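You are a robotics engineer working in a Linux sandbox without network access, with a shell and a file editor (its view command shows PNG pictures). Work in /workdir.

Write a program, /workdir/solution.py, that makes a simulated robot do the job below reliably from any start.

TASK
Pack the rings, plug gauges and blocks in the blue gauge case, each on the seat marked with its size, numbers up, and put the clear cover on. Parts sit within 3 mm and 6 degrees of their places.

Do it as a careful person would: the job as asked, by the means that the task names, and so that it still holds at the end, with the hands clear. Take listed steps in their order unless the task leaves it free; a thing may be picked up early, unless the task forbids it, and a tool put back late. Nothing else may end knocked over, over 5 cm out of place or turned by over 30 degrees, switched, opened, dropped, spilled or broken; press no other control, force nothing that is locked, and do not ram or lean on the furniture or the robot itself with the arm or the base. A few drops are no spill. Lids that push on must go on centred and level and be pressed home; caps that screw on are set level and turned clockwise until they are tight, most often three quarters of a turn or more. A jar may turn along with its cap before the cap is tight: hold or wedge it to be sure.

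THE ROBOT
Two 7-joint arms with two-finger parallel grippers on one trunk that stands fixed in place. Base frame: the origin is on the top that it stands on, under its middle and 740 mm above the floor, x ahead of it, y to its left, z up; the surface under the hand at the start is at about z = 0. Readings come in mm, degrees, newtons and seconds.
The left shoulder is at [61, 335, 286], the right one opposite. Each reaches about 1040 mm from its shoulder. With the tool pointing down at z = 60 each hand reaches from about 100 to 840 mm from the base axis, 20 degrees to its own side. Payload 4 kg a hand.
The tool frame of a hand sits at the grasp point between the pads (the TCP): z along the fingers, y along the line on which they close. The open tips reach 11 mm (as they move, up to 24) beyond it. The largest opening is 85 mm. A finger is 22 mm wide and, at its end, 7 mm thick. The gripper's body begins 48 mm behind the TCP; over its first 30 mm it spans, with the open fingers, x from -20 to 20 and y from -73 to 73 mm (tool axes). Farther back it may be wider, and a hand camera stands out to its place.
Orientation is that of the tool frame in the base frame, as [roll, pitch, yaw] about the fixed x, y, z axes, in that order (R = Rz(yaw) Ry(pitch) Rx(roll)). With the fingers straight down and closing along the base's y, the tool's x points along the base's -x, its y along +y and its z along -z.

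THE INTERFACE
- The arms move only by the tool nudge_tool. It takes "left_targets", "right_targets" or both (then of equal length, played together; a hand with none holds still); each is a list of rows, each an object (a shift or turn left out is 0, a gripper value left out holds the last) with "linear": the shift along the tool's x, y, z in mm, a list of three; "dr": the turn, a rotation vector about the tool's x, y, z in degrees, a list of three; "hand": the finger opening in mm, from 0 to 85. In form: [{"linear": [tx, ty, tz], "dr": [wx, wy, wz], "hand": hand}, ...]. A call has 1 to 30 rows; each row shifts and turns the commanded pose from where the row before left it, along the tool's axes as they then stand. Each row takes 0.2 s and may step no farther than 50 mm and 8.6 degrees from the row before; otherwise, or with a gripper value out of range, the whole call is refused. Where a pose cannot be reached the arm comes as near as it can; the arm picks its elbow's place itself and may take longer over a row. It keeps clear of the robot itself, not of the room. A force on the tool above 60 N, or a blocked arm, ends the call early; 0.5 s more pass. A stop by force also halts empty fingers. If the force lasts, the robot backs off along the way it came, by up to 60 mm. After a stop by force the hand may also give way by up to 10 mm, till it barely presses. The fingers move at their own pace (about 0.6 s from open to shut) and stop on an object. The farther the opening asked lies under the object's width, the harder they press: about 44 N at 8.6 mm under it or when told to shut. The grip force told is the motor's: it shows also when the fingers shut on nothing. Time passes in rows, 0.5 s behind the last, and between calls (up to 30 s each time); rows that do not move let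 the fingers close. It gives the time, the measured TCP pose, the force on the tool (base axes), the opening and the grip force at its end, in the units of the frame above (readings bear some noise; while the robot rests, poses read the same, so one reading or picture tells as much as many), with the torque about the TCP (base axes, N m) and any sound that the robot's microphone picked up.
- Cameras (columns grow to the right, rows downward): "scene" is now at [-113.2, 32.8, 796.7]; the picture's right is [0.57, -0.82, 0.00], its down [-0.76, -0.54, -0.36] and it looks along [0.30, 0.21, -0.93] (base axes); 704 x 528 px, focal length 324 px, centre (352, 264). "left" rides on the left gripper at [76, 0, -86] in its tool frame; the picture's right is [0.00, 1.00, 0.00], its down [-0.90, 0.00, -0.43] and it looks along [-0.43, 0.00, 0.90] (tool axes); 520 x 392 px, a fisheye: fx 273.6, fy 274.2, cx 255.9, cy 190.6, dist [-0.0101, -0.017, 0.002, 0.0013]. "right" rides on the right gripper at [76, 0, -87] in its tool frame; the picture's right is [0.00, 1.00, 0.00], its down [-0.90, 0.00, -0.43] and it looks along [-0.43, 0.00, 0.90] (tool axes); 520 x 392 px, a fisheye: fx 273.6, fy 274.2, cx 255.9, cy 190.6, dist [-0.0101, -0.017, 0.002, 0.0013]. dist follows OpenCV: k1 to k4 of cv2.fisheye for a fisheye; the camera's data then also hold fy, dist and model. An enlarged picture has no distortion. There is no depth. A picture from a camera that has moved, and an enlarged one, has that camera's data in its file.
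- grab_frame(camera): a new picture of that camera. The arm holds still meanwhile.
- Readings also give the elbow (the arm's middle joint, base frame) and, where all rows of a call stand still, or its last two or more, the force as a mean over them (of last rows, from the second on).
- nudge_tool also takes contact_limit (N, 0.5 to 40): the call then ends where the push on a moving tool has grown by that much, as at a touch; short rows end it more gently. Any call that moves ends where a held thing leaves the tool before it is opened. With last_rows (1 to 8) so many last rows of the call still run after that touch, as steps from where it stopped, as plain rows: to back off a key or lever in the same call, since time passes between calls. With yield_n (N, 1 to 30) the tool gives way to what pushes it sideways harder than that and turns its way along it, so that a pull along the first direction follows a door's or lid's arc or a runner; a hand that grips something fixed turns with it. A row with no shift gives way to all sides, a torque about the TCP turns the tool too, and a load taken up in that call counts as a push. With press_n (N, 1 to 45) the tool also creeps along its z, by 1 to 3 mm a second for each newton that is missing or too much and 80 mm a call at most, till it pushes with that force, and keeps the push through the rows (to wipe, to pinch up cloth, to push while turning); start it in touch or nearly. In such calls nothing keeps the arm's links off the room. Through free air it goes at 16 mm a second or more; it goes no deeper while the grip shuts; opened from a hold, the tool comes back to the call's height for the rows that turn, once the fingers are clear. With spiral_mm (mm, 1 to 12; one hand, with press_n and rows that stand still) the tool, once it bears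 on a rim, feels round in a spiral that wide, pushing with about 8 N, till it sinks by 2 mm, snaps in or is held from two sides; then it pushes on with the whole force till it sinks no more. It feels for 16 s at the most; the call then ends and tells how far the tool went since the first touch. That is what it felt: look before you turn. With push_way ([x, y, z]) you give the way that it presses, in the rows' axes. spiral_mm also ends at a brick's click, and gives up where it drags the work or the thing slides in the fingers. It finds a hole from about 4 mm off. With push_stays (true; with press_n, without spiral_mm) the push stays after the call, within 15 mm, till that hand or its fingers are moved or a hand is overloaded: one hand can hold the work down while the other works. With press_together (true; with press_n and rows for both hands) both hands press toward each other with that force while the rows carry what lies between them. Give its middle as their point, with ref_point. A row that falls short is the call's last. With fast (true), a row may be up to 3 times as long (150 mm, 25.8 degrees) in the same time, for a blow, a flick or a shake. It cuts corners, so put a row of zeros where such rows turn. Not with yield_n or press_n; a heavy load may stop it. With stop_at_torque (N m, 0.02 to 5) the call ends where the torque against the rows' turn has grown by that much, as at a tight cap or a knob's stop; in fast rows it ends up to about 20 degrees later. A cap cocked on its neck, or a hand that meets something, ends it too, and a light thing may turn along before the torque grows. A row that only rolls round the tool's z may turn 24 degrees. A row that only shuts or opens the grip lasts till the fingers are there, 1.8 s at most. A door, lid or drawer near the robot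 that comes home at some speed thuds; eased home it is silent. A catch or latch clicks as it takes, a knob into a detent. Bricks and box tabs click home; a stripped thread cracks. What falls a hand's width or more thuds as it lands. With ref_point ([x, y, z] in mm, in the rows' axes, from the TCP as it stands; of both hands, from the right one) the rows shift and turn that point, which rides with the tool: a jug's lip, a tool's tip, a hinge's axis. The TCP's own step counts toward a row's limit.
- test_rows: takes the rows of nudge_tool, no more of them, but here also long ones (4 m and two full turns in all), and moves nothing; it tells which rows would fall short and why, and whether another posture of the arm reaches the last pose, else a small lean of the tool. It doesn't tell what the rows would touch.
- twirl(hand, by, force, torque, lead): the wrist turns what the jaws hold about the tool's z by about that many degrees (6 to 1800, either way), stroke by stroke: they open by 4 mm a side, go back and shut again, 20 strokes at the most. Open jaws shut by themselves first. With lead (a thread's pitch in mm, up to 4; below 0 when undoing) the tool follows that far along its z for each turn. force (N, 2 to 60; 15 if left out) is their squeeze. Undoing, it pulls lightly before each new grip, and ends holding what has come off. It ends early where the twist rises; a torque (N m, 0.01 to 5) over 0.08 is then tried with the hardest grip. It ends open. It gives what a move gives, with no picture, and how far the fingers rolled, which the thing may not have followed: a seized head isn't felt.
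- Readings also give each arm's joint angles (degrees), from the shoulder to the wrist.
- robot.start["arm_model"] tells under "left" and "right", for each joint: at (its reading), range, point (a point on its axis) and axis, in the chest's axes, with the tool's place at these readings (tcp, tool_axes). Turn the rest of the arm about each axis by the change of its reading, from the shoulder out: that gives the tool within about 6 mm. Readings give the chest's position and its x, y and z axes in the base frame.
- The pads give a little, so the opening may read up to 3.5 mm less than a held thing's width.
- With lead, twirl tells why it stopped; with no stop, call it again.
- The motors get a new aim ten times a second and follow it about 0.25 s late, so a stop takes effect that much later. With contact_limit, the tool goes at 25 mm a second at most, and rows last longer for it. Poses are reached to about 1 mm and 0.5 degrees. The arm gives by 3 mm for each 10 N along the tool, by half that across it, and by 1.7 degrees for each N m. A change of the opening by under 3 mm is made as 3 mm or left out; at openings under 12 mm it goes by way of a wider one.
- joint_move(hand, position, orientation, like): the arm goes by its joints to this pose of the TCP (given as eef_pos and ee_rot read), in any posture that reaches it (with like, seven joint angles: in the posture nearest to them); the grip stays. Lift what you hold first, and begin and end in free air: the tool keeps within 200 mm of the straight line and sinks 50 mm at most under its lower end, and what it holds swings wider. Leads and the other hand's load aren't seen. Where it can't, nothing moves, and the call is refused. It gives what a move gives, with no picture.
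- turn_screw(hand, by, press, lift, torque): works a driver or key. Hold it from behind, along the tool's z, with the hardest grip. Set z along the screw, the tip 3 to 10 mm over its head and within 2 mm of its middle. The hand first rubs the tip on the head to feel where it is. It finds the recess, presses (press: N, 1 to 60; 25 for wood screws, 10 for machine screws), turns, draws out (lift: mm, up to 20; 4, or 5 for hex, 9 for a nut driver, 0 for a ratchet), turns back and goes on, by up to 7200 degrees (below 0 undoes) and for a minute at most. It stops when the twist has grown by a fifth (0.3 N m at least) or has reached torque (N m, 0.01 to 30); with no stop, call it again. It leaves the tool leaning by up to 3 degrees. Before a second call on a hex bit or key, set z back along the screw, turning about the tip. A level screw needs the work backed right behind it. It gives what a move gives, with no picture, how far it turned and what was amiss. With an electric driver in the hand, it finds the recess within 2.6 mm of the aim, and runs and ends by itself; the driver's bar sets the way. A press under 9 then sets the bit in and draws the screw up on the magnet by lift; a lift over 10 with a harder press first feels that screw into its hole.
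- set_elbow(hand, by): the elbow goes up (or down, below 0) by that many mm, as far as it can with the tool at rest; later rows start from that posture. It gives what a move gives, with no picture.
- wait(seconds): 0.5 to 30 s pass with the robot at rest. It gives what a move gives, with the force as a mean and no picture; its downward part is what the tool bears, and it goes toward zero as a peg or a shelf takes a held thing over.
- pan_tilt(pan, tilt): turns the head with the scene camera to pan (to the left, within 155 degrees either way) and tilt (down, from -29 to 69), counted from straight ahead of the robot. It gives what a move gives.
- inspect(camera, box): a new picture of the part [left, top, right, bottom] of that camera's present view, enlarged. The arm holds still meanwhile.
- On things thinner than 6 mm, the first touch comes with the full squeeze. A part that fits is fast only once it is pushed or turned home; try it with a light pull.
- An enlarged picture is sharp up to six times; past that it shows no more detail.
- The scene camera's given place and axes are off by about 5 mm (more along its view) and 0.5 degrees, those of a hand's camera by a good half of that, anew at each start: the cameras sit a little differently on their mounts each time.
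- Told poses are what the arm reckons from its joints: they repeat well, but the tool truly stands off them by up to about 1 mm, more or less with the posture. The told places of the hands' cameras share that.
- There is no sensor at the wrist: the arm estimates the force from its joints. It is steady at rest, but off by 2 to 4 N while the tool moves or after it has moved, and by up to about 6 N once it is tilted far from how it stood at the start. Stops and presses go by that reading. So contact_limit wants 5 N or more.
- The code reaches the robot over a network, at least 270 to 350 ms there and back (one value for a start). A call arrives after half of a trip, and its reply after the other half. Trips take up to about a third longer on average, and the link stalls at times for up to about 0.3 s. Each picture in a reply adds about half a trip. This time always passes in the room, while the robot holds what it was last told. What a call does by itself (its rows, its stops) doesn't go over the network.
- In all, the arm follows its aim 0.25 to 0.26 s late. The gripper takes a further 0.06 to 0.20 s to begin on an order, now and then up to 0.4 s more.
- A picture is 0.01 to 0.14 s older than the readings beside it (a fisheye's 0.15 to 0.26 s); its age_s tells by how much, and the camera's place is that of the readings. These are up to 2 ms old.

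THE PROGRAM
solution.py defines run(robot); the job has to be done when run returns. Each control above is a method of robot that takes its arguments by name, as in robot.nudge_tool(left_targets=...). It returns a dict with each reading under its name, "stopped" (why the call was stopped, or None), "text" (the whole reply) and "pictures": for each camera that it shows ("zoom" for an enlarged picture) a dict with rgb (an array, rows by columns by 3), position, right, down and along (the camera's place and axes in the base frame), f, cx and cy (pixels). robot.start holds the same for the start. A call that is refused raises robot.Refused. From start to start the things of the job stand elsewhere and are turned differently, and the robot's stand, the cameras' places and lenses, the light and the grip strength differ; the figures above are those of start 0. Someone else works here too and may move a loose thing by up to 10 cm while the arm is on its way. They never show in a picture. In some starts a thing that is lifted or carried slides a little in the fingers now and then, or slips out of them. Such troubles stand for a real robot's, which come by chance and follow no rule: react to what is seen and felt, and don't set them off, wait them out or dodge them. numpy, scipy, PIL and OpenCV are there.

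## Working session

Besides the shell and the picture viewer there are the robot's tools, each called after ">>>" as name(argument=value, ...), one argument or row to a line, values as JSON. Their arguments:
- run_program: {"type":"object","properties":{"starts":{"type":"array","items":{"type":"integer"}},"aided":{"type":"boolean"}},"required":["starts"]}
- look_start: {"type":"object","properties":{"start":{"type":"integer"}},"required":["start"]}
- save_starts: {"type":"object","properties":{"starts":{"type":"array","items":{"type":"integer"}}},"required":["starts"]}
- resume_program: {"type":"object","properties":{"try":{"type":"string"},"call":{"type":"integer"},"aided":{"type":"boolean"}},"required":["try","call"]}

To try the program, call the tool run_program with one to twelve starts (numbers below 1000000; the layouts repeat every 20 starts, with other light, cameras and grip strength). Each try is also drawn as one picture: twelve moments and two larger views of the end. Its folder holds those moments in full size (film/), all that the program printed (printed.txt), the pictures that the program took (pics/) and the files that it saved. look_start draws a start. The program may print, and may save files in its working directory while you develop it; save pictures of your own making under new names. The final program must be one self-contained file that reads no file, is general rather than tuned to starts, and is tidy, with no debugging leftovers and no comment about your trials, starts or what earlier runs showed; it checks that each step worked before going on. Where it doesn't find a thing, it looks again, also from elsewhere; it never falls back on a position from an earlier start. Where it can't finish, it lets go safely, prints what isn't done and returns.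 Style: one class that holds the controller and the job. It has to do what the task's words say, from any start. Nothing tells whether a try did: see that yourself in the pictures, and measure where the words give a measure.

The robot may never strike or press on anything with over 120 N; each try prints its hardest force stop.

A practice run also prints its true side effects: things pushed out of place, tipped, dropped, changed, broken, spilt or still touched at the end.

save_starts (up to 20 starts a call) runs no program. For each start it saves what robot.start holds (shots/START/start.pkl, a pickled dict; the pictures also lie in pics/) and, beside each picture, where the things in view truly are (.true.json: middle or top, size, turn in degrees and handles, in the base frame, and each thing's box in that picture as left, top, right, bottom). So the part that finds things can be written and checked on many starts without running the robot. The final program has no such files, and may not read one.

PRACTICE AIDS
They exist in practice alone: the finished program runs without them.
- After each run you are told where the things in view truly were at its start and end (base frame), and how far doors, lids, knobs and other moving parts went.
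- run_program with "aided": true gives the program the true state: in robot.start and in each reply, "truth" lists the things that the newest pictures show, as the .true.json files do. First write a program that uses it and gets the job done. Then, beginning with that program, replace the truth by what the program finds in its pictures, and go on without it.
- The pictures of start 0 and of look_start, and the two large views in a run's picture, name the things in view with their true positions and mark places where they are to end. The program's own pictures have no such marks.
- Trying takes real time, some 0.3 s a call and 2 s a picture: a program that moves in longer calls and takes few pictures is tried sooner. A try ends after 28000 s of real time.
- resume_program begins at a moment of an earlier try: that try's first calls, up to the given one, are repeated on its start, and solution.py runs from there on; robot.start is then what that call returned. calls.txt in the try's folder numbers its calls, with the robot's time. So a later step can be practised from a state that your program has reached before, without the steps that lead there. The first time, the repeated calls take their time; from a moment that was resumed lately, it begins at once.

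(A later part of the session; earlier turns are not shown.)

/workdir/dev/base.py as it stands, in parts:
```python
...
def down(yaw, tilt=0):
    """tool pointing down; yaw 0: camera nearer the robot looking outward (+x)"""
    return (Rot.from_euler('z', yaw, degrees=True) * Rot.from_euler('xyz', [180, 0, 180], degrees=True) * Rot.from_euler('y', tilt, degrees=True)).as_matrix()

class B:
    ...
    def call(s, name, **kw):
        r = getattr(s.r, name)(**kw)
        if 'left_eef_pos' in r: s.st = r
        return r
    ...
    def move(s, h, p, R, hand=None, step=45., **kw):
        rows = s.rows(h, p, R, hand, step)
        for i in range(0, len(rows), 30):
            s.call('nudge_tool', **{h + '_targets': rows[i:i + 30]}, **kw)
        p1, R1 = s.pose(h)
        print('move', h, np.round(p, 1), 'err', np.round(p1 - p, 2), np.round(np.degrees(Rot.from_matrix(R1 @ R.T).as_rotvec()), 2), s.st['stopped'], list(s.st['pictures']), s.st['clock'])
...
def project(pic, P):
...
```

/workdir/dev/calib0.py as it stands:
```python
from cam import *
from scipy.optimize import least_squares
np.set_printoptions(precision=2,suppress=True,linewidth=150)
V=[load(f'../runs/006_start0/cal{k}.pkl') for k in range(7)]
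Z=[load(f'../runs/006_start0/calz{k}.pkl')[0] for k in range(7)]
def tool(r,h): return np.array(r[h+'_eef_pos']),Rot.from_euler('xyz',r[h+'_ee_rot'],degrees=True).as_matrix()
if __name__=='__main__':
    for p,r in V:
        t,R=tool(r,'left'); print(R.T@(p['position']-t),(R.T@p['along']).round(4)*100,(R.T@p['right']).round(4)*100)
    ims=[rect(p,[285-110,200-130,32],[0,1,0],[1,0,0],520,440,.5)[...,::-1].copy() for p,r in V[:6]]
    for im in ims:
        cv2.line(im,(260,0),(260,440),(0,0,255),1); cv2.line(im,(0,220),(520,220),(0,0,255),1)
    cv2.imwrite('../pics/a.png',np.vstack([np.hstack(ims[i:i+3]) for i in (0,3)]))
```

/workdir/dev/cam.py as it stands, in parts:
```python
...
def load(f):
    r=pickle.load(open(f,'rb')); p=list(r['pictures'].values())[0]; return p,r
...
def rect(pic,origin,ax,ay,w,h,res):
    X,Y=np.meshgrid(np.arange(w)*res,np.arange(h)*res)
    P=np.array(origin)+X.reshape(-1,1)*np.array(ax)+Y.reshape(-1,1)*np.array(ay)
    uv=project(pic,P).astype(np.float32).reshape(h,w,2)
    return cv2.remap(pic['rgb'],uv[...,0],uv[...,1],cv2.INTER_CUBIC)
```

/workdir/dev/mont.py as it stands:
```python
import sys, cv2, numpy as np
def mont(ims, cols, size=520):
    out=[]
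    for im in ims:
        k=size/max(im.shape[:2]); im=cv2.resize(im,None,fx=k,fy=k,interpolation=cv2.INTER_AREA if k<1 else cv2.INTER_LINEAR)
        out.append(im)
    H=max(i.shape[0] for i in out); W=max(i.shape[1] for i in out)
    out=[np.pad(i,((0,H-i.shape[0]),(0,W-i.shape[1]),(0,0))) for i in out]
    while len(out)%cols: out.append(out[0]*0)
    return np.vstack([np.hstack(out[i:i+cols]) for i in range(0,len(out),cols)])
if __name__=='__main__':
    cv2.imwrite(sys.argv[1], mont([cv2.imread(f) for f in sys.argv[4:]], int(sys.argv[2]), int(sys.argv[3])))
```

View /workdir/pics/a.png

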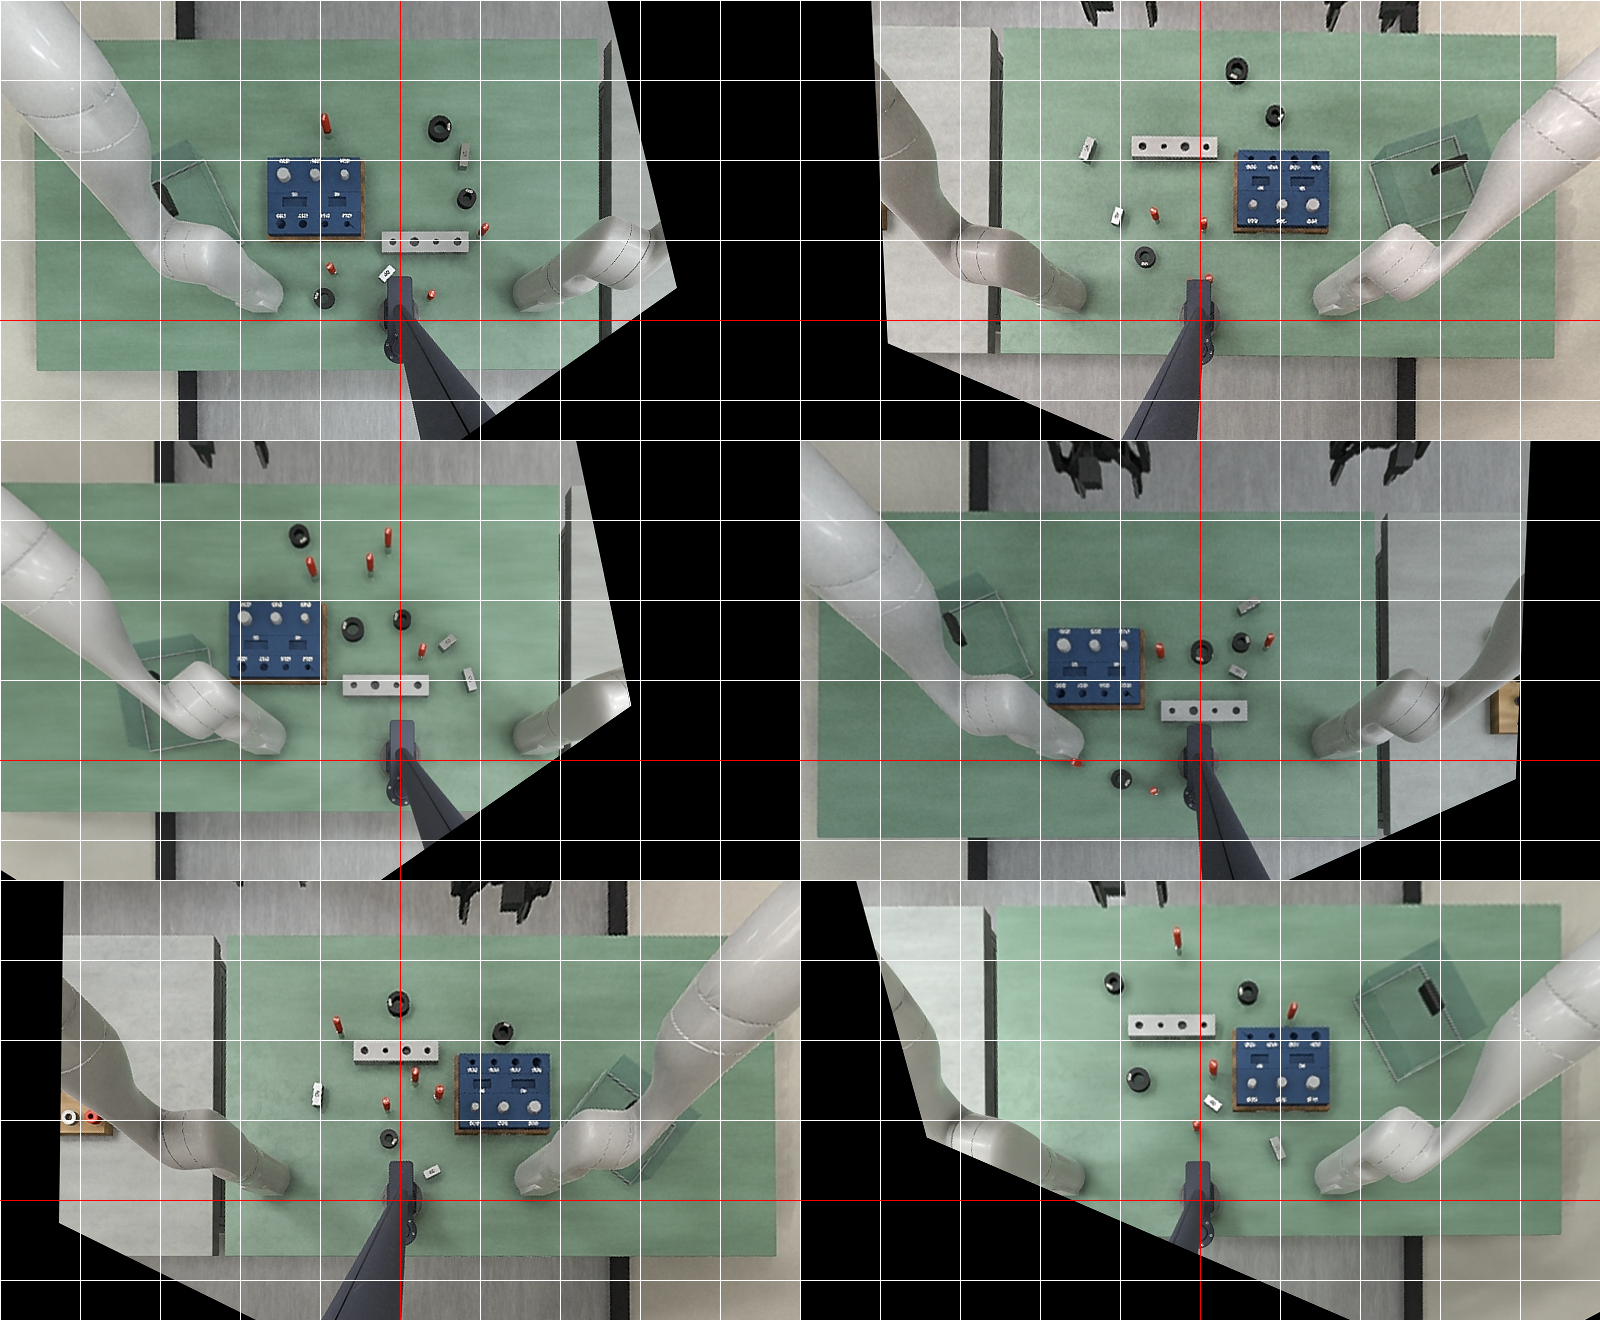

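```bash
cd /workdir/dev && sed -i '/for p,r in V:$/d;/t,R=tool/d' calib0.py && python3 calib0.py
```

```text
(no output)
```

View /workdir/pics/a.png

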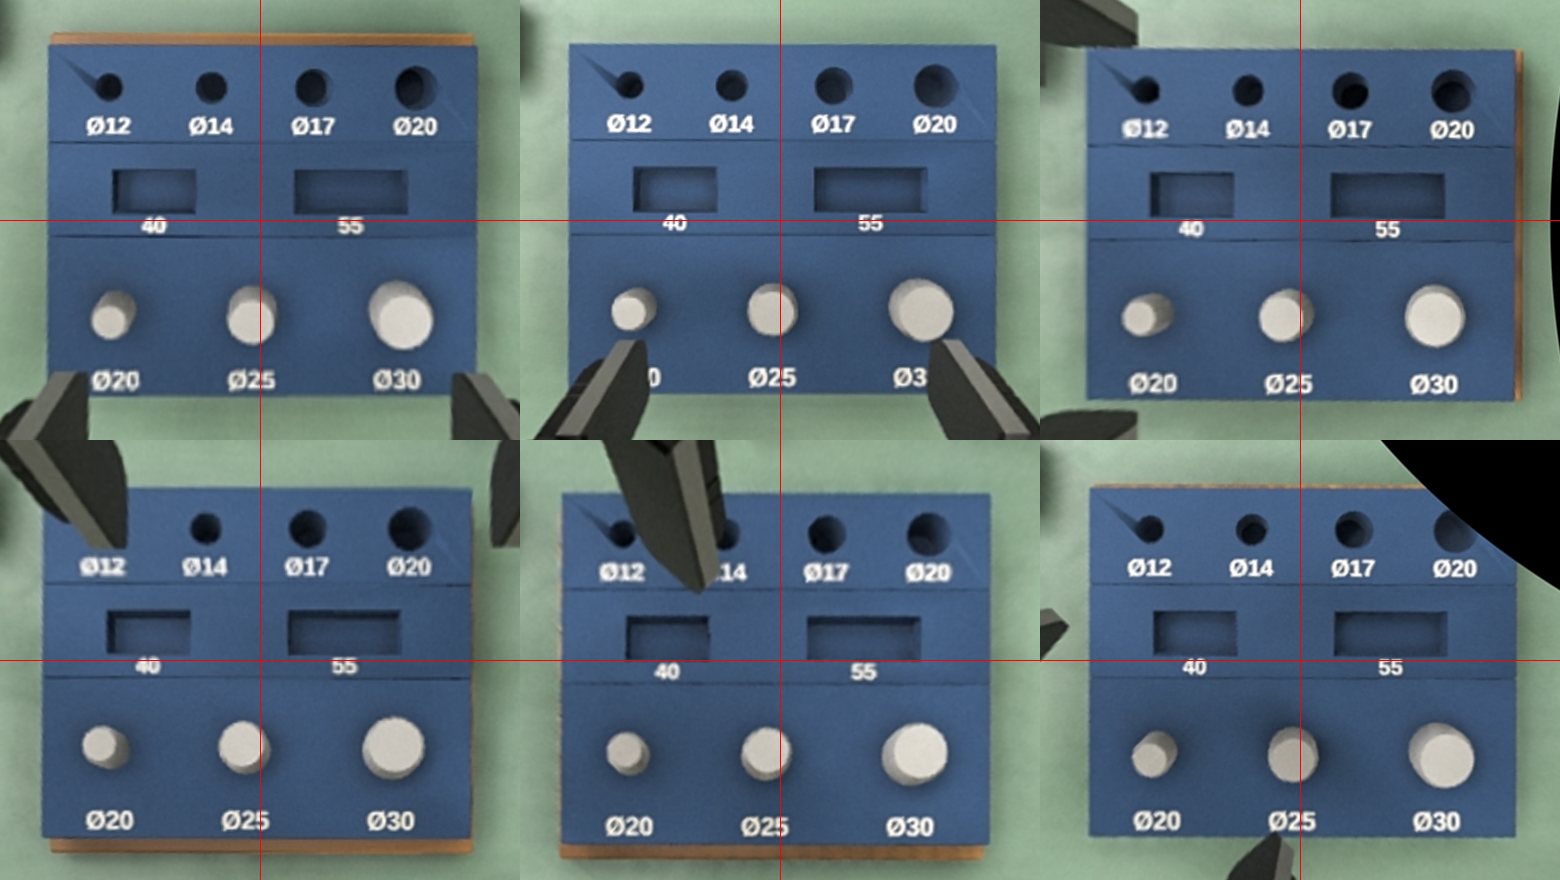

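```bash
cd /workdir/dev && cat > calib1.py <<'EOF'
from calib0 import *
LAB=np.array([(-77,47),(-25.5,47),(25.5,47),(76.5,47),(-54.5,-3),(44,-3),(-73.5,-80),(-6,-80),(67,-80)],float)
HW=[12,12,12,12,7,7,12,12,12]
C=np.array([285,200,0.]); U=np.array([0,1.,0]); W=np.array([-1.,0,0])
def corr(p,c):
    q=dict(p); M=np.stack([p['right'],p['down'],p['along']],1); u,s,vt=np.linalg.svd(M); M=u@vt
    q['position']=p['position']+M@c[:3]; M=M@Rot.from_rotvec(c[3:],degrees=True).as_matrix()
    q['right'],q['down'],q['along']=M.T; return q
def cent(p,uv,hw,z):
    uv=np.array(uv,float); res=.25
    for it in range(4):
        a,b=hw+3,7
        o=C+U*(uv[0]-a)+W*(uv[1]-b)+[0,0,z]
        im=rect(p,o,U,W,int(2*a/res)+1,int(2*b/res)+1,res).astype(float)
        r=im[...,0]; bg=np.percentile(r,25); w=np.clip(r-bg-15,0,None)
        if w.sum()==0: return None
        Y,X=np.mgrid[:r.shape[0],:r.shape[1]]*res
        uv=uv+[(w*X).sum()/w.sum()-a,(w*Y).sum()/w.sum()-b]
    bd=np.concatenate([im[0],im[-1],im[:,0],im[:,-1]])
    if np.mean(bd[:,2]>bd[:,0]*1.4+5)<.97: return None
    return project(p,C+U*uv[0]+W*uv[1]+[0,0,z])[0]
pics=[v[0] for v in V]+Z
c=np.zeros(6); L=LAB.copy(); z=32.
for rnd in range(3):
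    obs=[(i,k,m) for i,p in enumerate(pics) for k in range(9) for m in [cent(corr(p,c),L[k],HW[k],z)] if m is not None]
    def res(x):
        P=[corr(p,x[:6]) for p in pics]; l=x[7:].reshape(9,2)
        return np.concatenate([project(P[i],C+U*l[k,0]+W*l[k,1]+[0,0,x[6]])[0]*273/P[i]['f']-m*273/P[i]['f'] for i,k,m in obs])
    s=least_squares(res,np.r_[c,z,L.ravel()],loss='soft_l1',f_scale=.3); c=s.x[:6]; z=s.x[6]; L=s.x[7:].reshape(9,2)
print(len(obs),c,z,L.T,'rms',np.sqrt(np.mean(s.fun**2)))
r=s.fun.reshape(-1,2)
for i in range(14):
    m=np.array([o[0]==i for o in obs]); print(i,m.sum(),r[m].mean(0),r[m].std(0))
pickle.dump((c,z,L),open('cal.pkl','wb'))
im=np.median([rect(corr(p,c),C-U*120+W*100+[0,0,z],U,-W,1201,1001,.2) for p in pics[:6]],0)[...,::-1].astype(np.uint8).copy()
for u in range(-120,121,10): cv2.line(im,((u+120)*5,0),((u+120)*5,1000),(0,0,255) if u%50==0 else (0,200,200),1)
for v in range(-100,101,10): cv2.line(im,(0,(100-v)*5),(1200,(100-v)*5),(0,0,255) if v%50==0 else (0,200,200),1)
cv2.imwrite('../pics/a.png',im)
EOF
python3 calib1.py 2>&1 | grep -v Warn
```

```text
108 [-2.39  2.5  -8.14  0.02  0.07  0.  ] 36.72059375651869 [[-79.42 -27.28  23.88  76.84 -55.42  44.12 -75.2   -6.41  67.71]
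 [ 48.04  47.9   48.04  47.86  -2.35  -2.47 -80.96 -81.12 -81.23]] rms 0.31344584833980516
0 7 [0.53 0.14] [0.16 0.07]
1 7 [0.4  0.33] [0.13 0.09]
2 9 [0.39 0.29] [0.21 0.23]
3 9 [0.12 0.08] [0.12 0.04]
4 8 [-0.01  0.09] [0.06 0.09]
5 8 [-0.27  0.32] [0.06 0.08]
6 7 [0.3  0.29] [0.12 0.19]
7 8 [ 0.02 -0.27] [0.13 0.07]
8 7 [ 0.01 -0.17] [0.15 0.03]
9 9 [-0.08  0.02] [0.25 0.13]
10 9 [-0.23 -0.41] [0.11 0.05]
11 7 [-0.44 -0.35] [0.09 0.09]
12 6 [-0.76 -0.13] [0.05 0.07]
13 7 [-0.02 -0.14] [0.08 0.12]
```

```bash
cd /workdir/dev && cat > calib2.py <<'EOF'
exec(open('calib1.py').read().split('pics=[v[0]')[0])
from scipy.ndimage import map_coordinates as mc
pics=[v[0] for v in V]+Z
def disc(p,uv,r,z):
    uv=np.array(uv,float); a=np.linspace(0,2*np.pi,60,endpoint=False); d=np.stack([np.cos(a),np.sin(a)],1); s=np.arange(-2.5,2.51,.1)
    g=p['rgb'][...,0].astype(float)
    for it in range(3):
        Q=uv+d[:,None]*(r+s)[None,:,None]
        px=project(p,C+Q[...,:1].reshape(-1,1)*U+Q[...,1:].reshape(-1,1)*W+[0,0,z])
        if px.min()<1 or px[:,0].max()>518 or px[:,1].max()>g.shape[0]-2: return None
        v=mc(g,px[:,::-1].T,order=3).reshape(60,-1)
        top=np.median(v[:,:5]); k=np.argmax(v<top-14,1); rr=r+s[k]
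        A=np.c_[d,np.ones(60)]; x=least_squares(lambda x:A@x-rr,[0,0,r],loss='cauchy',f_scale=.15); uv=uv+x.x[:2]; r=x.x[2]
    return (project(p,C+U*uv[0]+W*uv[1]+[0,0,z])[0],r,np.median(abs(x.fun)))
def sh(p,o):
    q=dict(p); d=o if 'model' in p else (-.5,-.5); q['cx']=p['cx']+d[0]; q['cy']=p['cy']+d[1]; return q
c=np.array([-2,1,-3,0,0,0.]); L=np.r_[LAB,[(-73.5,-43),(-6,-43),(67,-43)]]; z=33.; o=np.zeros(2)
for rnd in range(3):
    P=[corr(sh(p,o),c) for p in pics]
    obs=[(i,k,m) for i,p in enumerate(P) for k in range(9) for m in [cent(p,L[k],HW[k],z)] if m is not None]
    ds=[(i,k,m) for i,p in enumerate(P) for k in range(9,12) for m in [disc(p,L[k],[8,10.5,13][k-9],48)] if m is not None and m[2]<.2]
    obs+=[(i,k,m[0]) for i,k,m in ds]
    def res(x):
        P=[corr(sh(p,x[7:9]),x[:6]) for p in pics]; l=x[9:].reshape(12,2)
        return np.concatenate([(project(P[i],C+U*l[k,0]+W*l[k,1]+[0,0,x[6] if k<9 else 48])[0]-m)*273/P[i]['f'] for i,k,m in obs])
    s=least_squares(res,np.r_[c,z,o,L.ravel()],loss='soft_l1',f_scale=.3); c=s.x[:6]; z=s.x[6]; o=s.x[7:9]; L=s.x[9:].reshape(12,2)
print(len(obs),c,z,o,L.T,'rms',np.sqrt(np.mean(s.fun**2)),[np.median([m[1] for i,k,m in ds if k==j]) for j in (9,10,11)])
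r=s.fun.reshape(-1,2)
for i in range(14):
    m=np.array([o[0]==i for o in obs]); print(i,m.sum(),r[m].mean(0),r[m].std(0))
EOF
python3 calib2.py 2>&1 | grep -v Warn
```

```text
148 [-2.31  2.25 -7.98  0.09 -0.06 -0.04] 36.55581734125087 [-0.69 -0.72] [[-79.46 -27.31  23.87  76.81 -55.41  44.11 -75.16  -6.4   67.72 -74.73  -5.81  68.08]
 [ 48.1   47.97  48.15  47.96  -2.32  -2.38 -80.97 -81.11 -81.23 -45.28 -45.35 -45.44]] rms 0.24971829728890396 [np.float64(7.499823237813617), np.float64(10.011937730114047), np.float64(12.443309276095617)]
0 10 [ 0.31 -0.12] [0.14 0.11]
1 10 [0.22 0.15] [0.13 0.13]
2 12 [0.08 0.12] [0.2  0.22]
3 12 [-0.06 -0.13] [0.11 0.12]
4 11 [-0.22 -0.16] [0.06 0.13]
5 11 [-0.52  0.08] [0.15 0.15]
6 9 [0.16 0.06] [0.13 0.11]
7 11 [ 0.19 -0.14] [0.13 0.11]
8 10 [0.16 0.08] [0.16 0.12]
9 12 [0.   0.26] [0.22 0.18]
10 12 [-0.02 -0.18] [0.1  0.09]
11 10 [-0.21 -0.12] [0.05 0.07]
12 8 [-0.68  0.1 ] [0.06 0.07]
13 10 [0.17 0.03] [0.09 0.12]
```

```bash
cd /workdir/dev && cat >> calib2.py <<'EOF'
P=[corr(sh(p,o),c) for p in pics]
pickle.dump((P,z,L),open('cal.pkl','wb'))
EOF
python3 calib2.py >/dev/null 2>&1; python3 - <<'EOF'
exec(open('calib1.py').read().split('pics=[v[0]')[0])
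P,z,L=pickle.load(open('cal.pkl','rb'))
ims=np.array([rect(p,C-U*120+W*100+[0,0,z],U,-W,1201,1001,.2) for p in P]).astype(float)
ims[ims.sum(-1)==0]=np.nan
im=np.nan_to_num(np.nanmedian(ims,0))[...,::-1]
np.save('casemed.npy',im)
im=(255*(im/255)**.7).astype(np.uint8).copy()
for u in range(-120,121,10): cv2.line(im,((u+120)*5,0),((u+120)*5,1000),(0,0,255) if u%50==0 else (0,160,160),1)
for v in range(-100,101,10): cv2.line(im,(0,(100-v)*5),(1200,(100-v)*5),(0,0,255) if v%50==0 else (0,160,160),1)
cv2.imwrite('../pics/a.png',im)
EOF
```

```text
(no output)
```

View /workdir/pics/a.png

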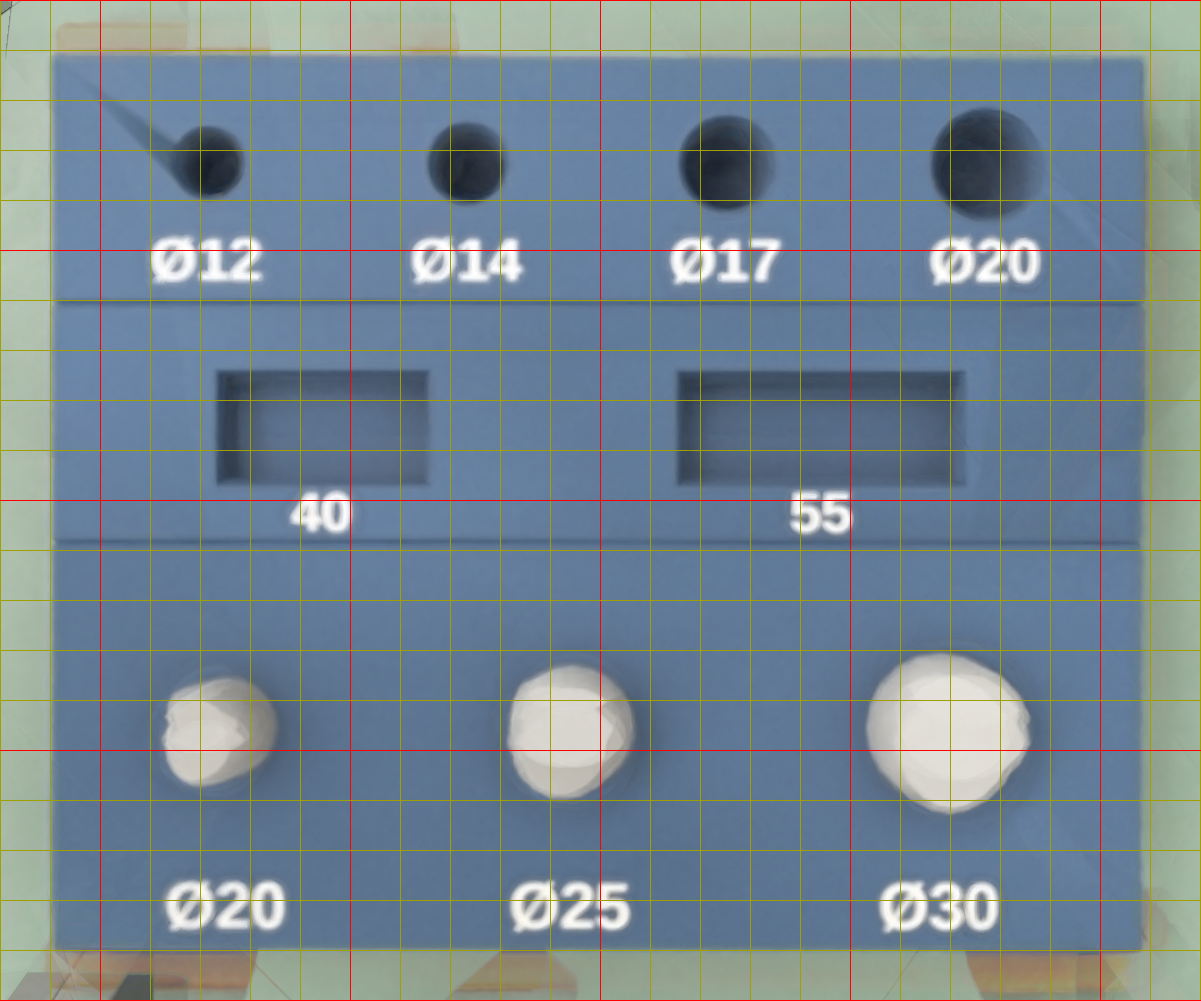

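```bash
cd /workdir && cat dev/base.py > solution.py; cat >> solution.py <<'EOF'

def run(robot):
    b = B(robot); h = 'right'
    b.move('left', [450, 560, 330], down(0))
    def show(tag):
        s = b.st
        print(tag, s[h + '_eef_pos'], s[h + '_wrist_force'], s[h + '_grip_width'], s[h + '_finger_force'], s['stopped'], s['clock'], {k: s[k] for k in set(s) - set(robot.start)})
    def truth(name, p):
        t = min((t for t in b.call('grab_frame', camera='scene')['truth'] if t['name'] == name), key=lambda t: np.hypot(t['centre'][0] - p[0], t['centre'][1] - p[1]))
        print('   truth', t['centre'], t['yaw'], t['tilt'], t['foot_top_z'])
    def snap(n):
        b.snap(n, h); b.snap(n + 'z', h, [156, 120, 356, 320])
    def job(n, name, p, yaw, w, seat, yaw2, zend):
        b.move(h, [p[0], p[1], 160], down(yaw), hand=w + 16)
        b.move(h, p, down(yaw)); snap(n + '0')
        b.call('nudge_tool', right_targets=[dict(hand=0)]); show('shut'); snap(n + '1')
        b.move(h, [p[0], p[1], 160], down(yaw)); show('up'); snap(n + '2')
        b.move(h, [seat[0], seat[1], 160], down(yaw2))
        b.move(h, seat, down(yaw2)); b.move(h, seat, down(yaw2)); snap(n + '3'); show('over')
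        b.move(h, [seat[0], seat[1], zend], down(yaw2), step=3, contact_limit=8); show('in')
        b.call('wait', seconds=.5); show('in'); snap(n + '4')
        b.call('nudge_tool', right_targets=[dict(hand=w + 10)]); show('open')
        b.move(h, [seat[0], seat[1], 160], down(yaw2)); snap(n + '5'); truth(name, seat)
    job('p20', 'plug gauge', [449, 170, 60], 0, 17, [217, 278, 106], 45, 60)
    job('p12', 'plug gauge', [199, -199, 60], 45, 17, [217, 122, 106], 45, 60)
    job('r30', 'setting ring', [461, -103, 23], 90, 56, [330, 268.6, 80], 90, 50)
    job('b55', 'length block', [391, -162, 35], -6, 20, [270, 245, 80], 90, 45)
    b.move(h, [400, -300, 300], down(0))
    h = 'left'
    b.move(h, [248, 513, 200], down(25), hand=50); snap('c0')
    b.move(h, [248, 513, 108], down(25)); snap('c1')
    b.call('nudge_tool', left_targets=[dict(hand=0)]); show('shut'); snap('c2')
    b.move(h, [248, 513, 210], down(25)); show('up'); snap('c3')
    b.move(h, [350, 400, 210], down(60)); b.move(h, [285, 200, 210], down(90)); snap('c4')
    b.move(h, [285, 200, 155], down(90)); b.move(h, [285, 200, 155], down(90)); snap('c5')
    b.move(h, [285, 200, 110], down(90), step=3, contact_limit=8); show('in'); snap('c6')
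    b.call('nudge_tool', left_targets=[dict(hand=50)]); b.move(h, [285, 200, 220], down(90)); snap('c7'); truth('dust cover', [285, 200])
EOF
sed -i "s/^        print('move'.*/        if np.abs(p1 - p).max() > 1.5: print('move', h, np.round(p, 1), 'err', np.round(p1 - p, 1), s.st['stopped'])/" solution.py
```

```text
(no output)
```

>>> run_program(
  starts=[0],
  aided=true,
)

```text
start 0: the program ran to its end; ended at 150 s after 126 calls; force stops 0; side effects: none; picture: runs/007_start0/film.png
truly, at the start (base frame, mm): setting ring middle [290.0, -169.0, 8.0], turned 73.0 degrees; setting ring middle [46.0, 181.0, 8.0], turned 161.0 degrees; setting ring middle [461.0, -103.0, 8.0], turned -1.0 degrees; plug gauge middle [199.0, -199.0, 31.0], turned 138.0 degrees; plug gauge middle [46.0, -76.0, 31.0], turned -19.0 degrees; plug gauge middle [109.0, 158.0, 31.0], turned -50.0 degrees; plug gauge middle [449.0, 170.0, 31.0], turned 165.0 degrees; length block middle [105.0, 28.0, 10.0], turned -43.0 degrees; length block middle [391.0, -162.0, 10.0], turned 174.0 degrees; dust cover middle [248.0, 513.0, 51.0], turned -155.0 degrees; gauge case middle [285.0, 200.0, 24.0], turned 90.0 degrees; plug gauge stand middle [180.0, -65.0, 11.0], turned 90.0 degrees
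truly, at the end (base frame, mm): setting ring middle [290.0, -169.0, 8.0], turned 73.0 degrees; setting ring middle [46.0, 181.0, 8.0], turned 161.0 degrees; setting ring middle [461.0, -103.0, 8.0], turned -1.0 degrees; plug gauge middle [199.0, -199.0, 31.0], turned 138.0 degrees; plug gauge middle [46.0, -76.0, 31.0], turned -19.0 degrees; plug gauge middle [109.0, 158.0, 31.0], turned -50.0 degrees; plug gauge middle [217.0, 278.0, 51.0], turned -149.0 degrees; length block middle [105.0, 28.0, 10.0], turned -43.0 degrees; length block middle [270.0, 246.0, 39.0], turned -90.0 degrees; dust cover middle [333.0, 512.0, 51.0], turned -164.0 degrees; gauge case middle [285.0, 200.0, 24.0], turned 90.0 degrees; plug gauge stand middle [180.0, -65.0, 11.0], turned 90.0 degrees
[1.57, 1.95, -0.77], "right joints allow a turn about the tool's z of": [350.0, 0.0], 'right_mean force': [0.3, 1.05, -2.55]}
move right [330.  268.6 160. ] err [  1.2  -1.9 -33. ] None
   truth [46.0, 181.0, 8.0] 161.0 0 [0.0, 16.0]
shut [391.0, -161.2, 35.2] [0.7, 0.5, -1.7] 19.9 43.5 None 94.3 {'left_mean force': [1.53, 1.7, -0.45], "right joints allow a turn about the tool's z of": [360.0, -100.0], 'right_mean force': [0.69, 0.54, -1.67]}
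up [390.9, -163.0, 160.8] [1.1, 0.2, -3.2] 19.9 43.4 None 96.9 {"right joints allow a turn about the tool's z of": [360.0, -100.0]}
move right [270 245 160] err [-1.2  0.2 -1.7] None
over [270.5, 245.1, 79.6] [-0.4, 1.6, -5.4] 19.9 43.6 None 104.2 {"right joints allow a turn about the tool's z of": [360.0, -10.0]}
move right [270 245  45] err [ 0.1  0.5 19.3] stopped in row 8 (right hand): the force on the tool changed by as much as was asked; the commanded pose now lies on the row's line, as far along as the tool got
in [270.1, 245.5, 64.3] [1.6, 0.7, -3.1] 19.9 43.4 stopped in row 8 (right hand): the force on the tool changed by as much as was asked; the commanded pose now lies on the row's line, as far along as the tool got 107.8 {"right joints allow a turn about the tool's z of": [360.0, -10.0], 'stopped in row 8 (right hand)': "the force on the tool changed by as much as was asked; the commanded pose now lies on the row's line, as far along as the tool got"}
in [270.0, 245.6, 64.7] [1.5, 0.6, -3.1] 19.9 43.6 None 109.2 {'left_mean force': [1.52, 1.58, -0.44], 'right_mean force': [1.51, 0.67, -3.11]}
open [270.1, 245.7, 64.8] [1.4, 0.4, -1.2] 30.5 0.1 None 111.6 {'left_mean force': [1.52, 1.63, -0.44], "right joints allow a turn about the tool's z of": [360.0, -10.0], 'right_mean force': [1.39, 0.57, -1.68]}
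   truth [270.0, 246.0, 39.0] -90.0 0 [29.0, 49.0]
move right [ 400 -300  300] err [0.5 1.2 2.2] None
move left [248 513 200] err [0.  1.8 0.4] None
move left [248 513 108] err [ 4.  -1.   3.2] None
shut [247.7, 512.3, 108.0] [1.4, 1.5, -0.4] 0.0 30.5 None 127.0 {'left_mean force': [1.38, 1.42, -0.4], "left joints allow a turn about the tool's z of": [70.0, -360.0], 'right_mean force': [1.18, 1.09, 1.09]}
up [248.0, 512.6, 209.6] [2.2, 1.2, -1.4] 0.0 29.9 None 129.5 {"left joints allow a turn about the tool's z of": [70.0, -360.0]}
in [283.9, 200.1, 110.4] [1.5, 1.4, 1.0] 0.0 30.9 None 144.2 {"left joints allow a turn about the tool's z of": [210.0, -330.0]}
   truth [333.0, 512.0, 51.0] -164.0 0 [0.0, 102.0]
```

```bash
cd /workdir/runs/007_start0 && cut -c1-110 printed.txt | head -34; python3 ../../dev/mont.py ../../pics/a.png 4 400 p200.png p202z.png p203.png p203z.png p204.png p205.png p120.png r300.png r302z.png r303.png b550.png b552z.png b553.png b553z.png b555.png c0.png
```

```text
shut [449.6, 169.5, 60.4] [1.3, 1.7, 0.8] 19.6 43.7 None 10.9 {'left_mean force': [2.28, 2.26, -0.51], "right 
up [447.9, 169.8, 160.5] [-0.4, -0.8, -2.3] 19.6 43.5 None 13.6 {"right joints allow a turn about the tool's z
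over [217.6, 277.9, 107.0] [-1.7, 0.7, 0.7] 19.6 43.7 None 19.3 {"right joints allow a turn about the tool's z
move right [217 278  60] err [ 0.5  0.2 20.6] stopped in row 12 (right hand): the force on the tool changed by
in [217.5, 278.2, 80.6] [0.5, 0.0, 1.4] 19.6 43.9 stopped in row 12 (right hand): the force on the tool change
in [217.5, 278.3, 80.6] [0.6, 0.0, 1.3] 19.6 43.3 None 25.0 {'left_mean force': [2.28, 2.26, -0.55], 'right_me
open [217.5, 278.3, 80.7] [-0.1, 0.3, 1.4] 27.7 0.1 None 27.9 {'left_mean force': [2.26, 2.28, -0.55], "right 
   truth [217.0, 278.0, 51.0] -149.0 0 [20.0, 82.0]
move right [ 199 -199   60] err [ 2.   1.8 46. ] None
shut [201.0, -197.2, 106.0] [0.5, 0.1, 1.2] 0.0 35.0 None 39.7 {'left_mean force': [2.27, 2.3, -0.54], "right 
up [198.4, -199.5, 159.6] [0.7, -0.5, 0.4] 0.0 35.3 None 42.1 {"right joints allow a turn about the tool's z o
over [218.0, 121.2, 106.2] [0.9, 1.0, 1.0] 0.0 35.6 None 48.1 {"right joints allow a turn about the tool's z o
in [216.5, 123.1, 60.1] [1.0, 0.5, -0.8] 0.0 35.0 None 53.3 {"right joints allow a turn about the tool's z of"
in [216.5, 123.2, 60.3] [1.0, 0.6, -0.8] 0.0 35.1 None 54.6 {'left_mean force': [1.91, 1.96, -0.74], 'right_me
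open [216.5, 123.1, 60.1] [0.1, 1.0, -1.0] 26.9 0.0 None 57.0 {'left_mean force': [1.9, 1.95, -0.73], "right j
   truth [109.0, 158.0, 31.0] -50.0 0 [0.0, 62.0]
move right [ 461 -103  160] err [-2.9  1.5  0.7] None
move right [ 461 -103   23] err [-2.1 -0.3 75.2] None
shut [458.8, -103.2, 98.1] [0.7, 2.9, -0.2] 0.0 35.3 None 67.7 {'left_mean force': [1.94, 1.97, -0.72], "right
move right [ 461 -103  160] err [ -2.4   0.6 -20.1] None
up [458.6, -102.4, 139.9] [1.4, 0.0, -0.5] 0.0 35.3 None 70.0 {"right joints allow a turn about the tool's z o
move right [330.  268.6 160. ] err [  5.2 -16.5  -1.4] None
over [329.7, 269.0, 79.8] [2.4, 0.3, -1.3] 0.0 35.3 None 76.4 {"right joints allow a turn about the tool's z o
move right [330.  268.6  50. ] err [-0.2  0.2 21.8] stopped in row 6 (right hand): the force on the tool chang
in [329.8, 268.8, 71.8] [1.4, 1.0, -1.8] 0.0 33.4 stopped in row 6 (right hand): the force on the tool changed
in [329.7, 268.7, 71.9] [1.1, 1.0, -2.3] 0.0 35.5 None 81.0 {'left_mean force': [1.57, 1.94, -0.74], 'right_me
open [329.5, 268.7, 71.9] [-0.3, 1.4, -2.9] 66.1 0.0 None 83.8 {'left_mean force': [1.57, 1.95, -0.77], "right
move right [330.  268.6 160. ] err [  1.2  -1.9 -33. ] None
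   truth [46.0, 181.0, 8.0] 161.0 0 [0.0, 16.0]
shut [391.0, -161.2, 35.2] [0.7, 0.5, -1.7] 19.9 43.5 None 94.3 {'left_mean force': [1.53, 1.7, -0.45], "right
up [390.9, -163.0, 160.8] [1.1, 0.2, -3.2] 19.9 43.4 None 96.9 {"right joints allow a turn about the tool's z 
move right [270 245 160] err [-1.2  0.2 -1.7] None
over [270.5, 245.1, 79.6] [-0.4, 1.6, -5.4] 19.9 43.6 None 104.2 {"right joints allow a turn about the tool's 
move right [270 245  45] err [ 0.1  0.5 19.3] stopped in row 8 (right hand): the force on the tool changed by 
```

View /workdir/pics/a.png

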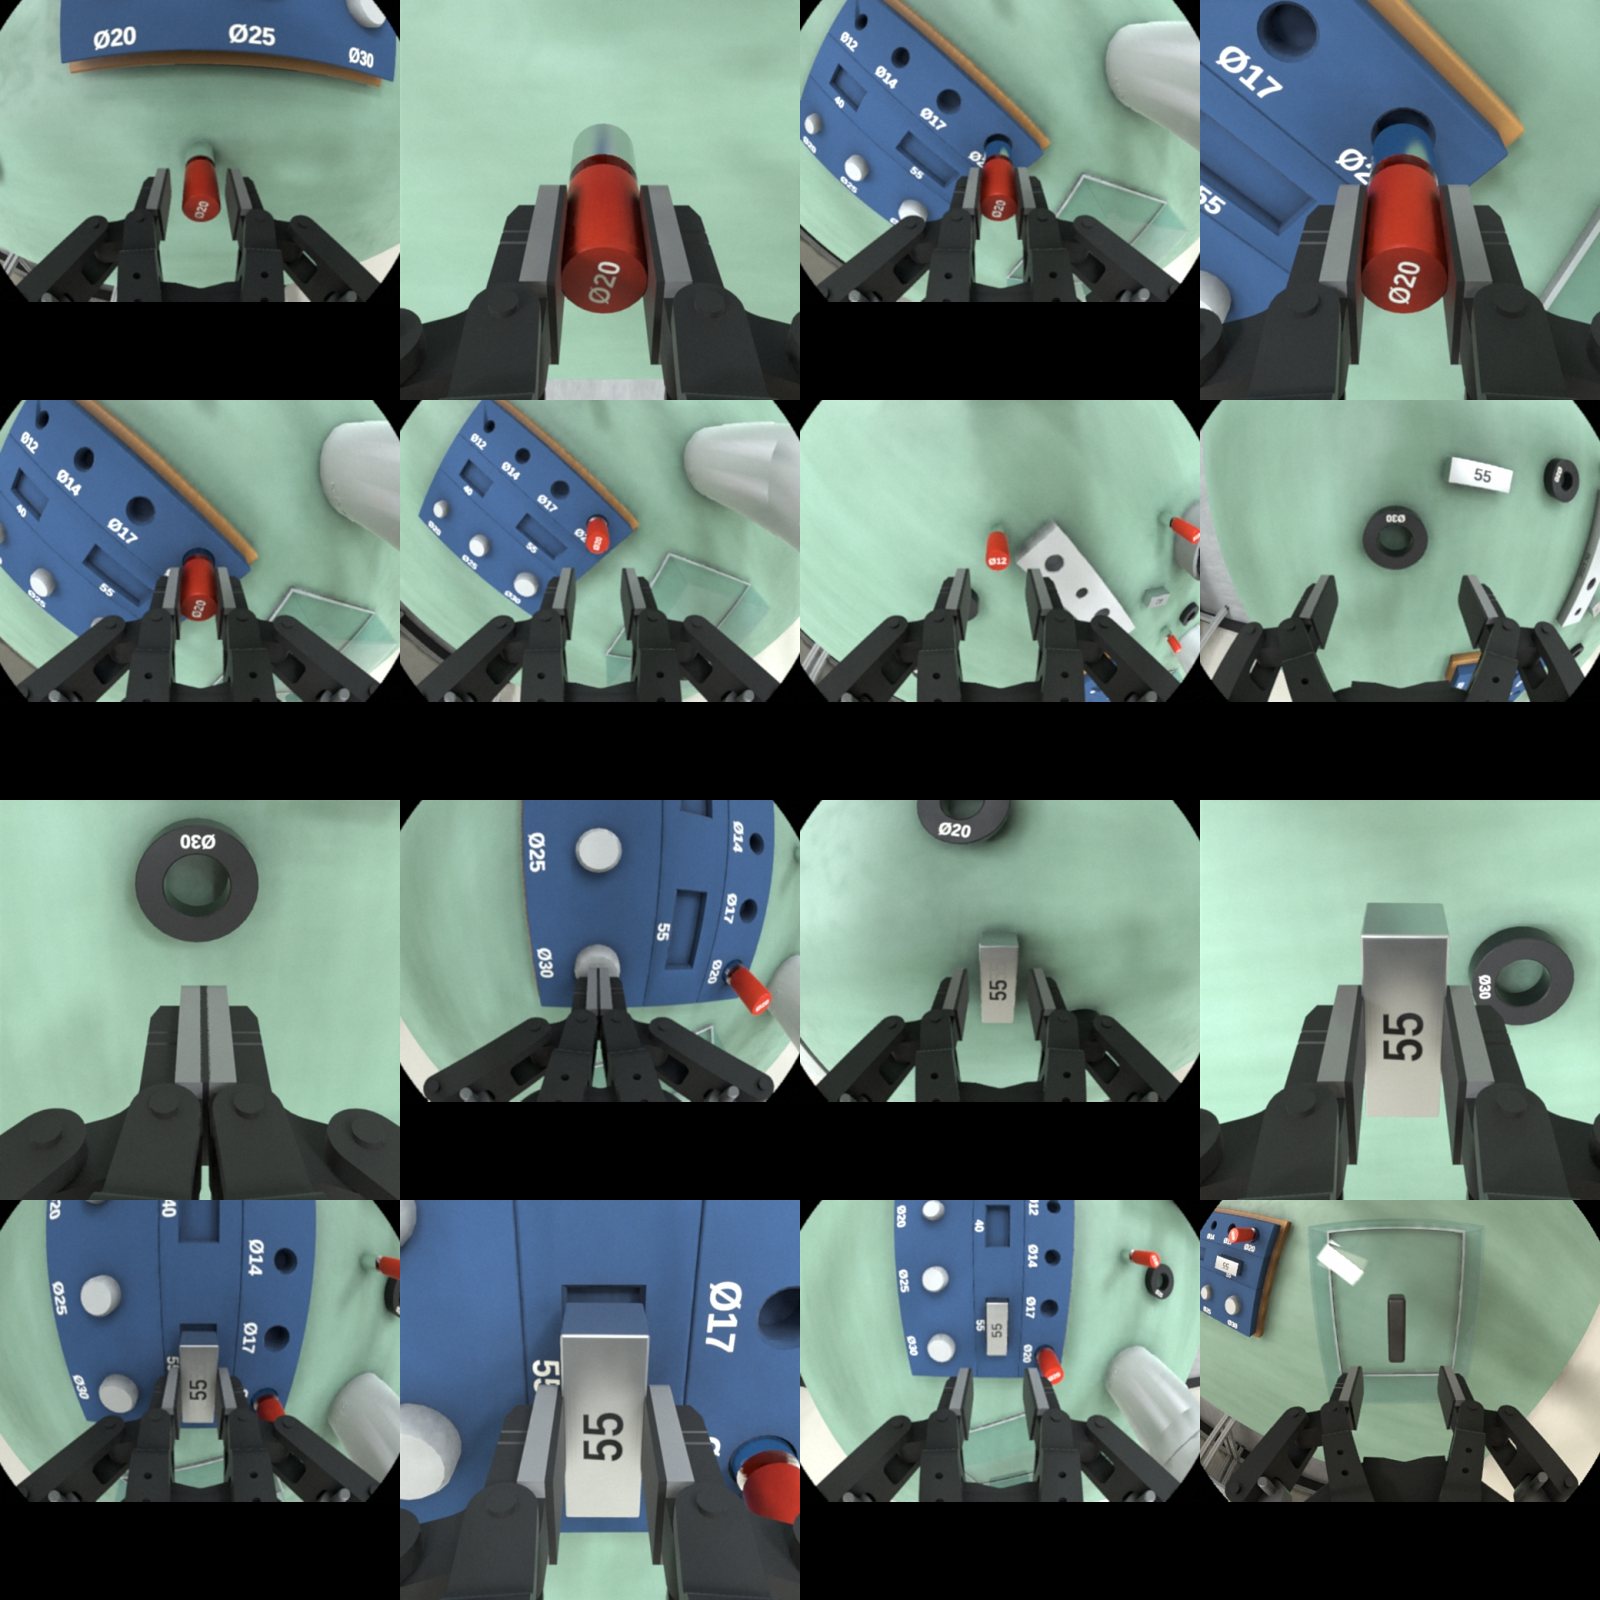

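```bash
cd /workdir/runs/007_start0 && python3 ../../dev/mont.py ../../pics/a.png 4 400 c0.png c1.png c3.png c3z.png; python3 - <<'EOF'
import pickle
for n in ['b555','c0','c0z','c1','c2']:
    r=pickle.load(open(n+'.pkl','rb')); print(n,[(t['centre'],t['yaw']) for t in r.get('truth',[]) if t['name']=='dust cover'], [k for k in r])
EOF
grep -n -i "shut \[458" printed.txt | cut -c1-400
```

```text
b555 [([248.0, 513.0, 51.0], -155.0)] ['stopped', 'text', 'taken', 'truth', 'pictures']
c0 [([248.0, 513.0, 51.0], -155.0)] ['stopped', 'text', 'taken', 'truth', 'pictures']
c0z [([248.0, 513.0, 51.0], -155.0)] ['stopped', 'text', '2.27 times; it has an f, cx and cy of its own', 'truth', 'pictures']
c1 [([333.0, 512.0, 51.0], -164.0)] ['stopped', 'text', 'taken', 'truth', 'pictures']
c2 [([333.0, 512.0, 51.0], -164.0)] ['stopped', 'text', 'taken', 'truth', 'pictures']
19:shut [458.8, -103.2, 98.1] [0.7, 2.9, -0.2] 0.0 35.3 None 67.7 {'left_mean force': [1.94, 1.97, -0.72], "right joints allow a turn about the tool's z of": [350.0, 0.0], 'right_mean force': [0.79, 2.81, -0.18]}
```

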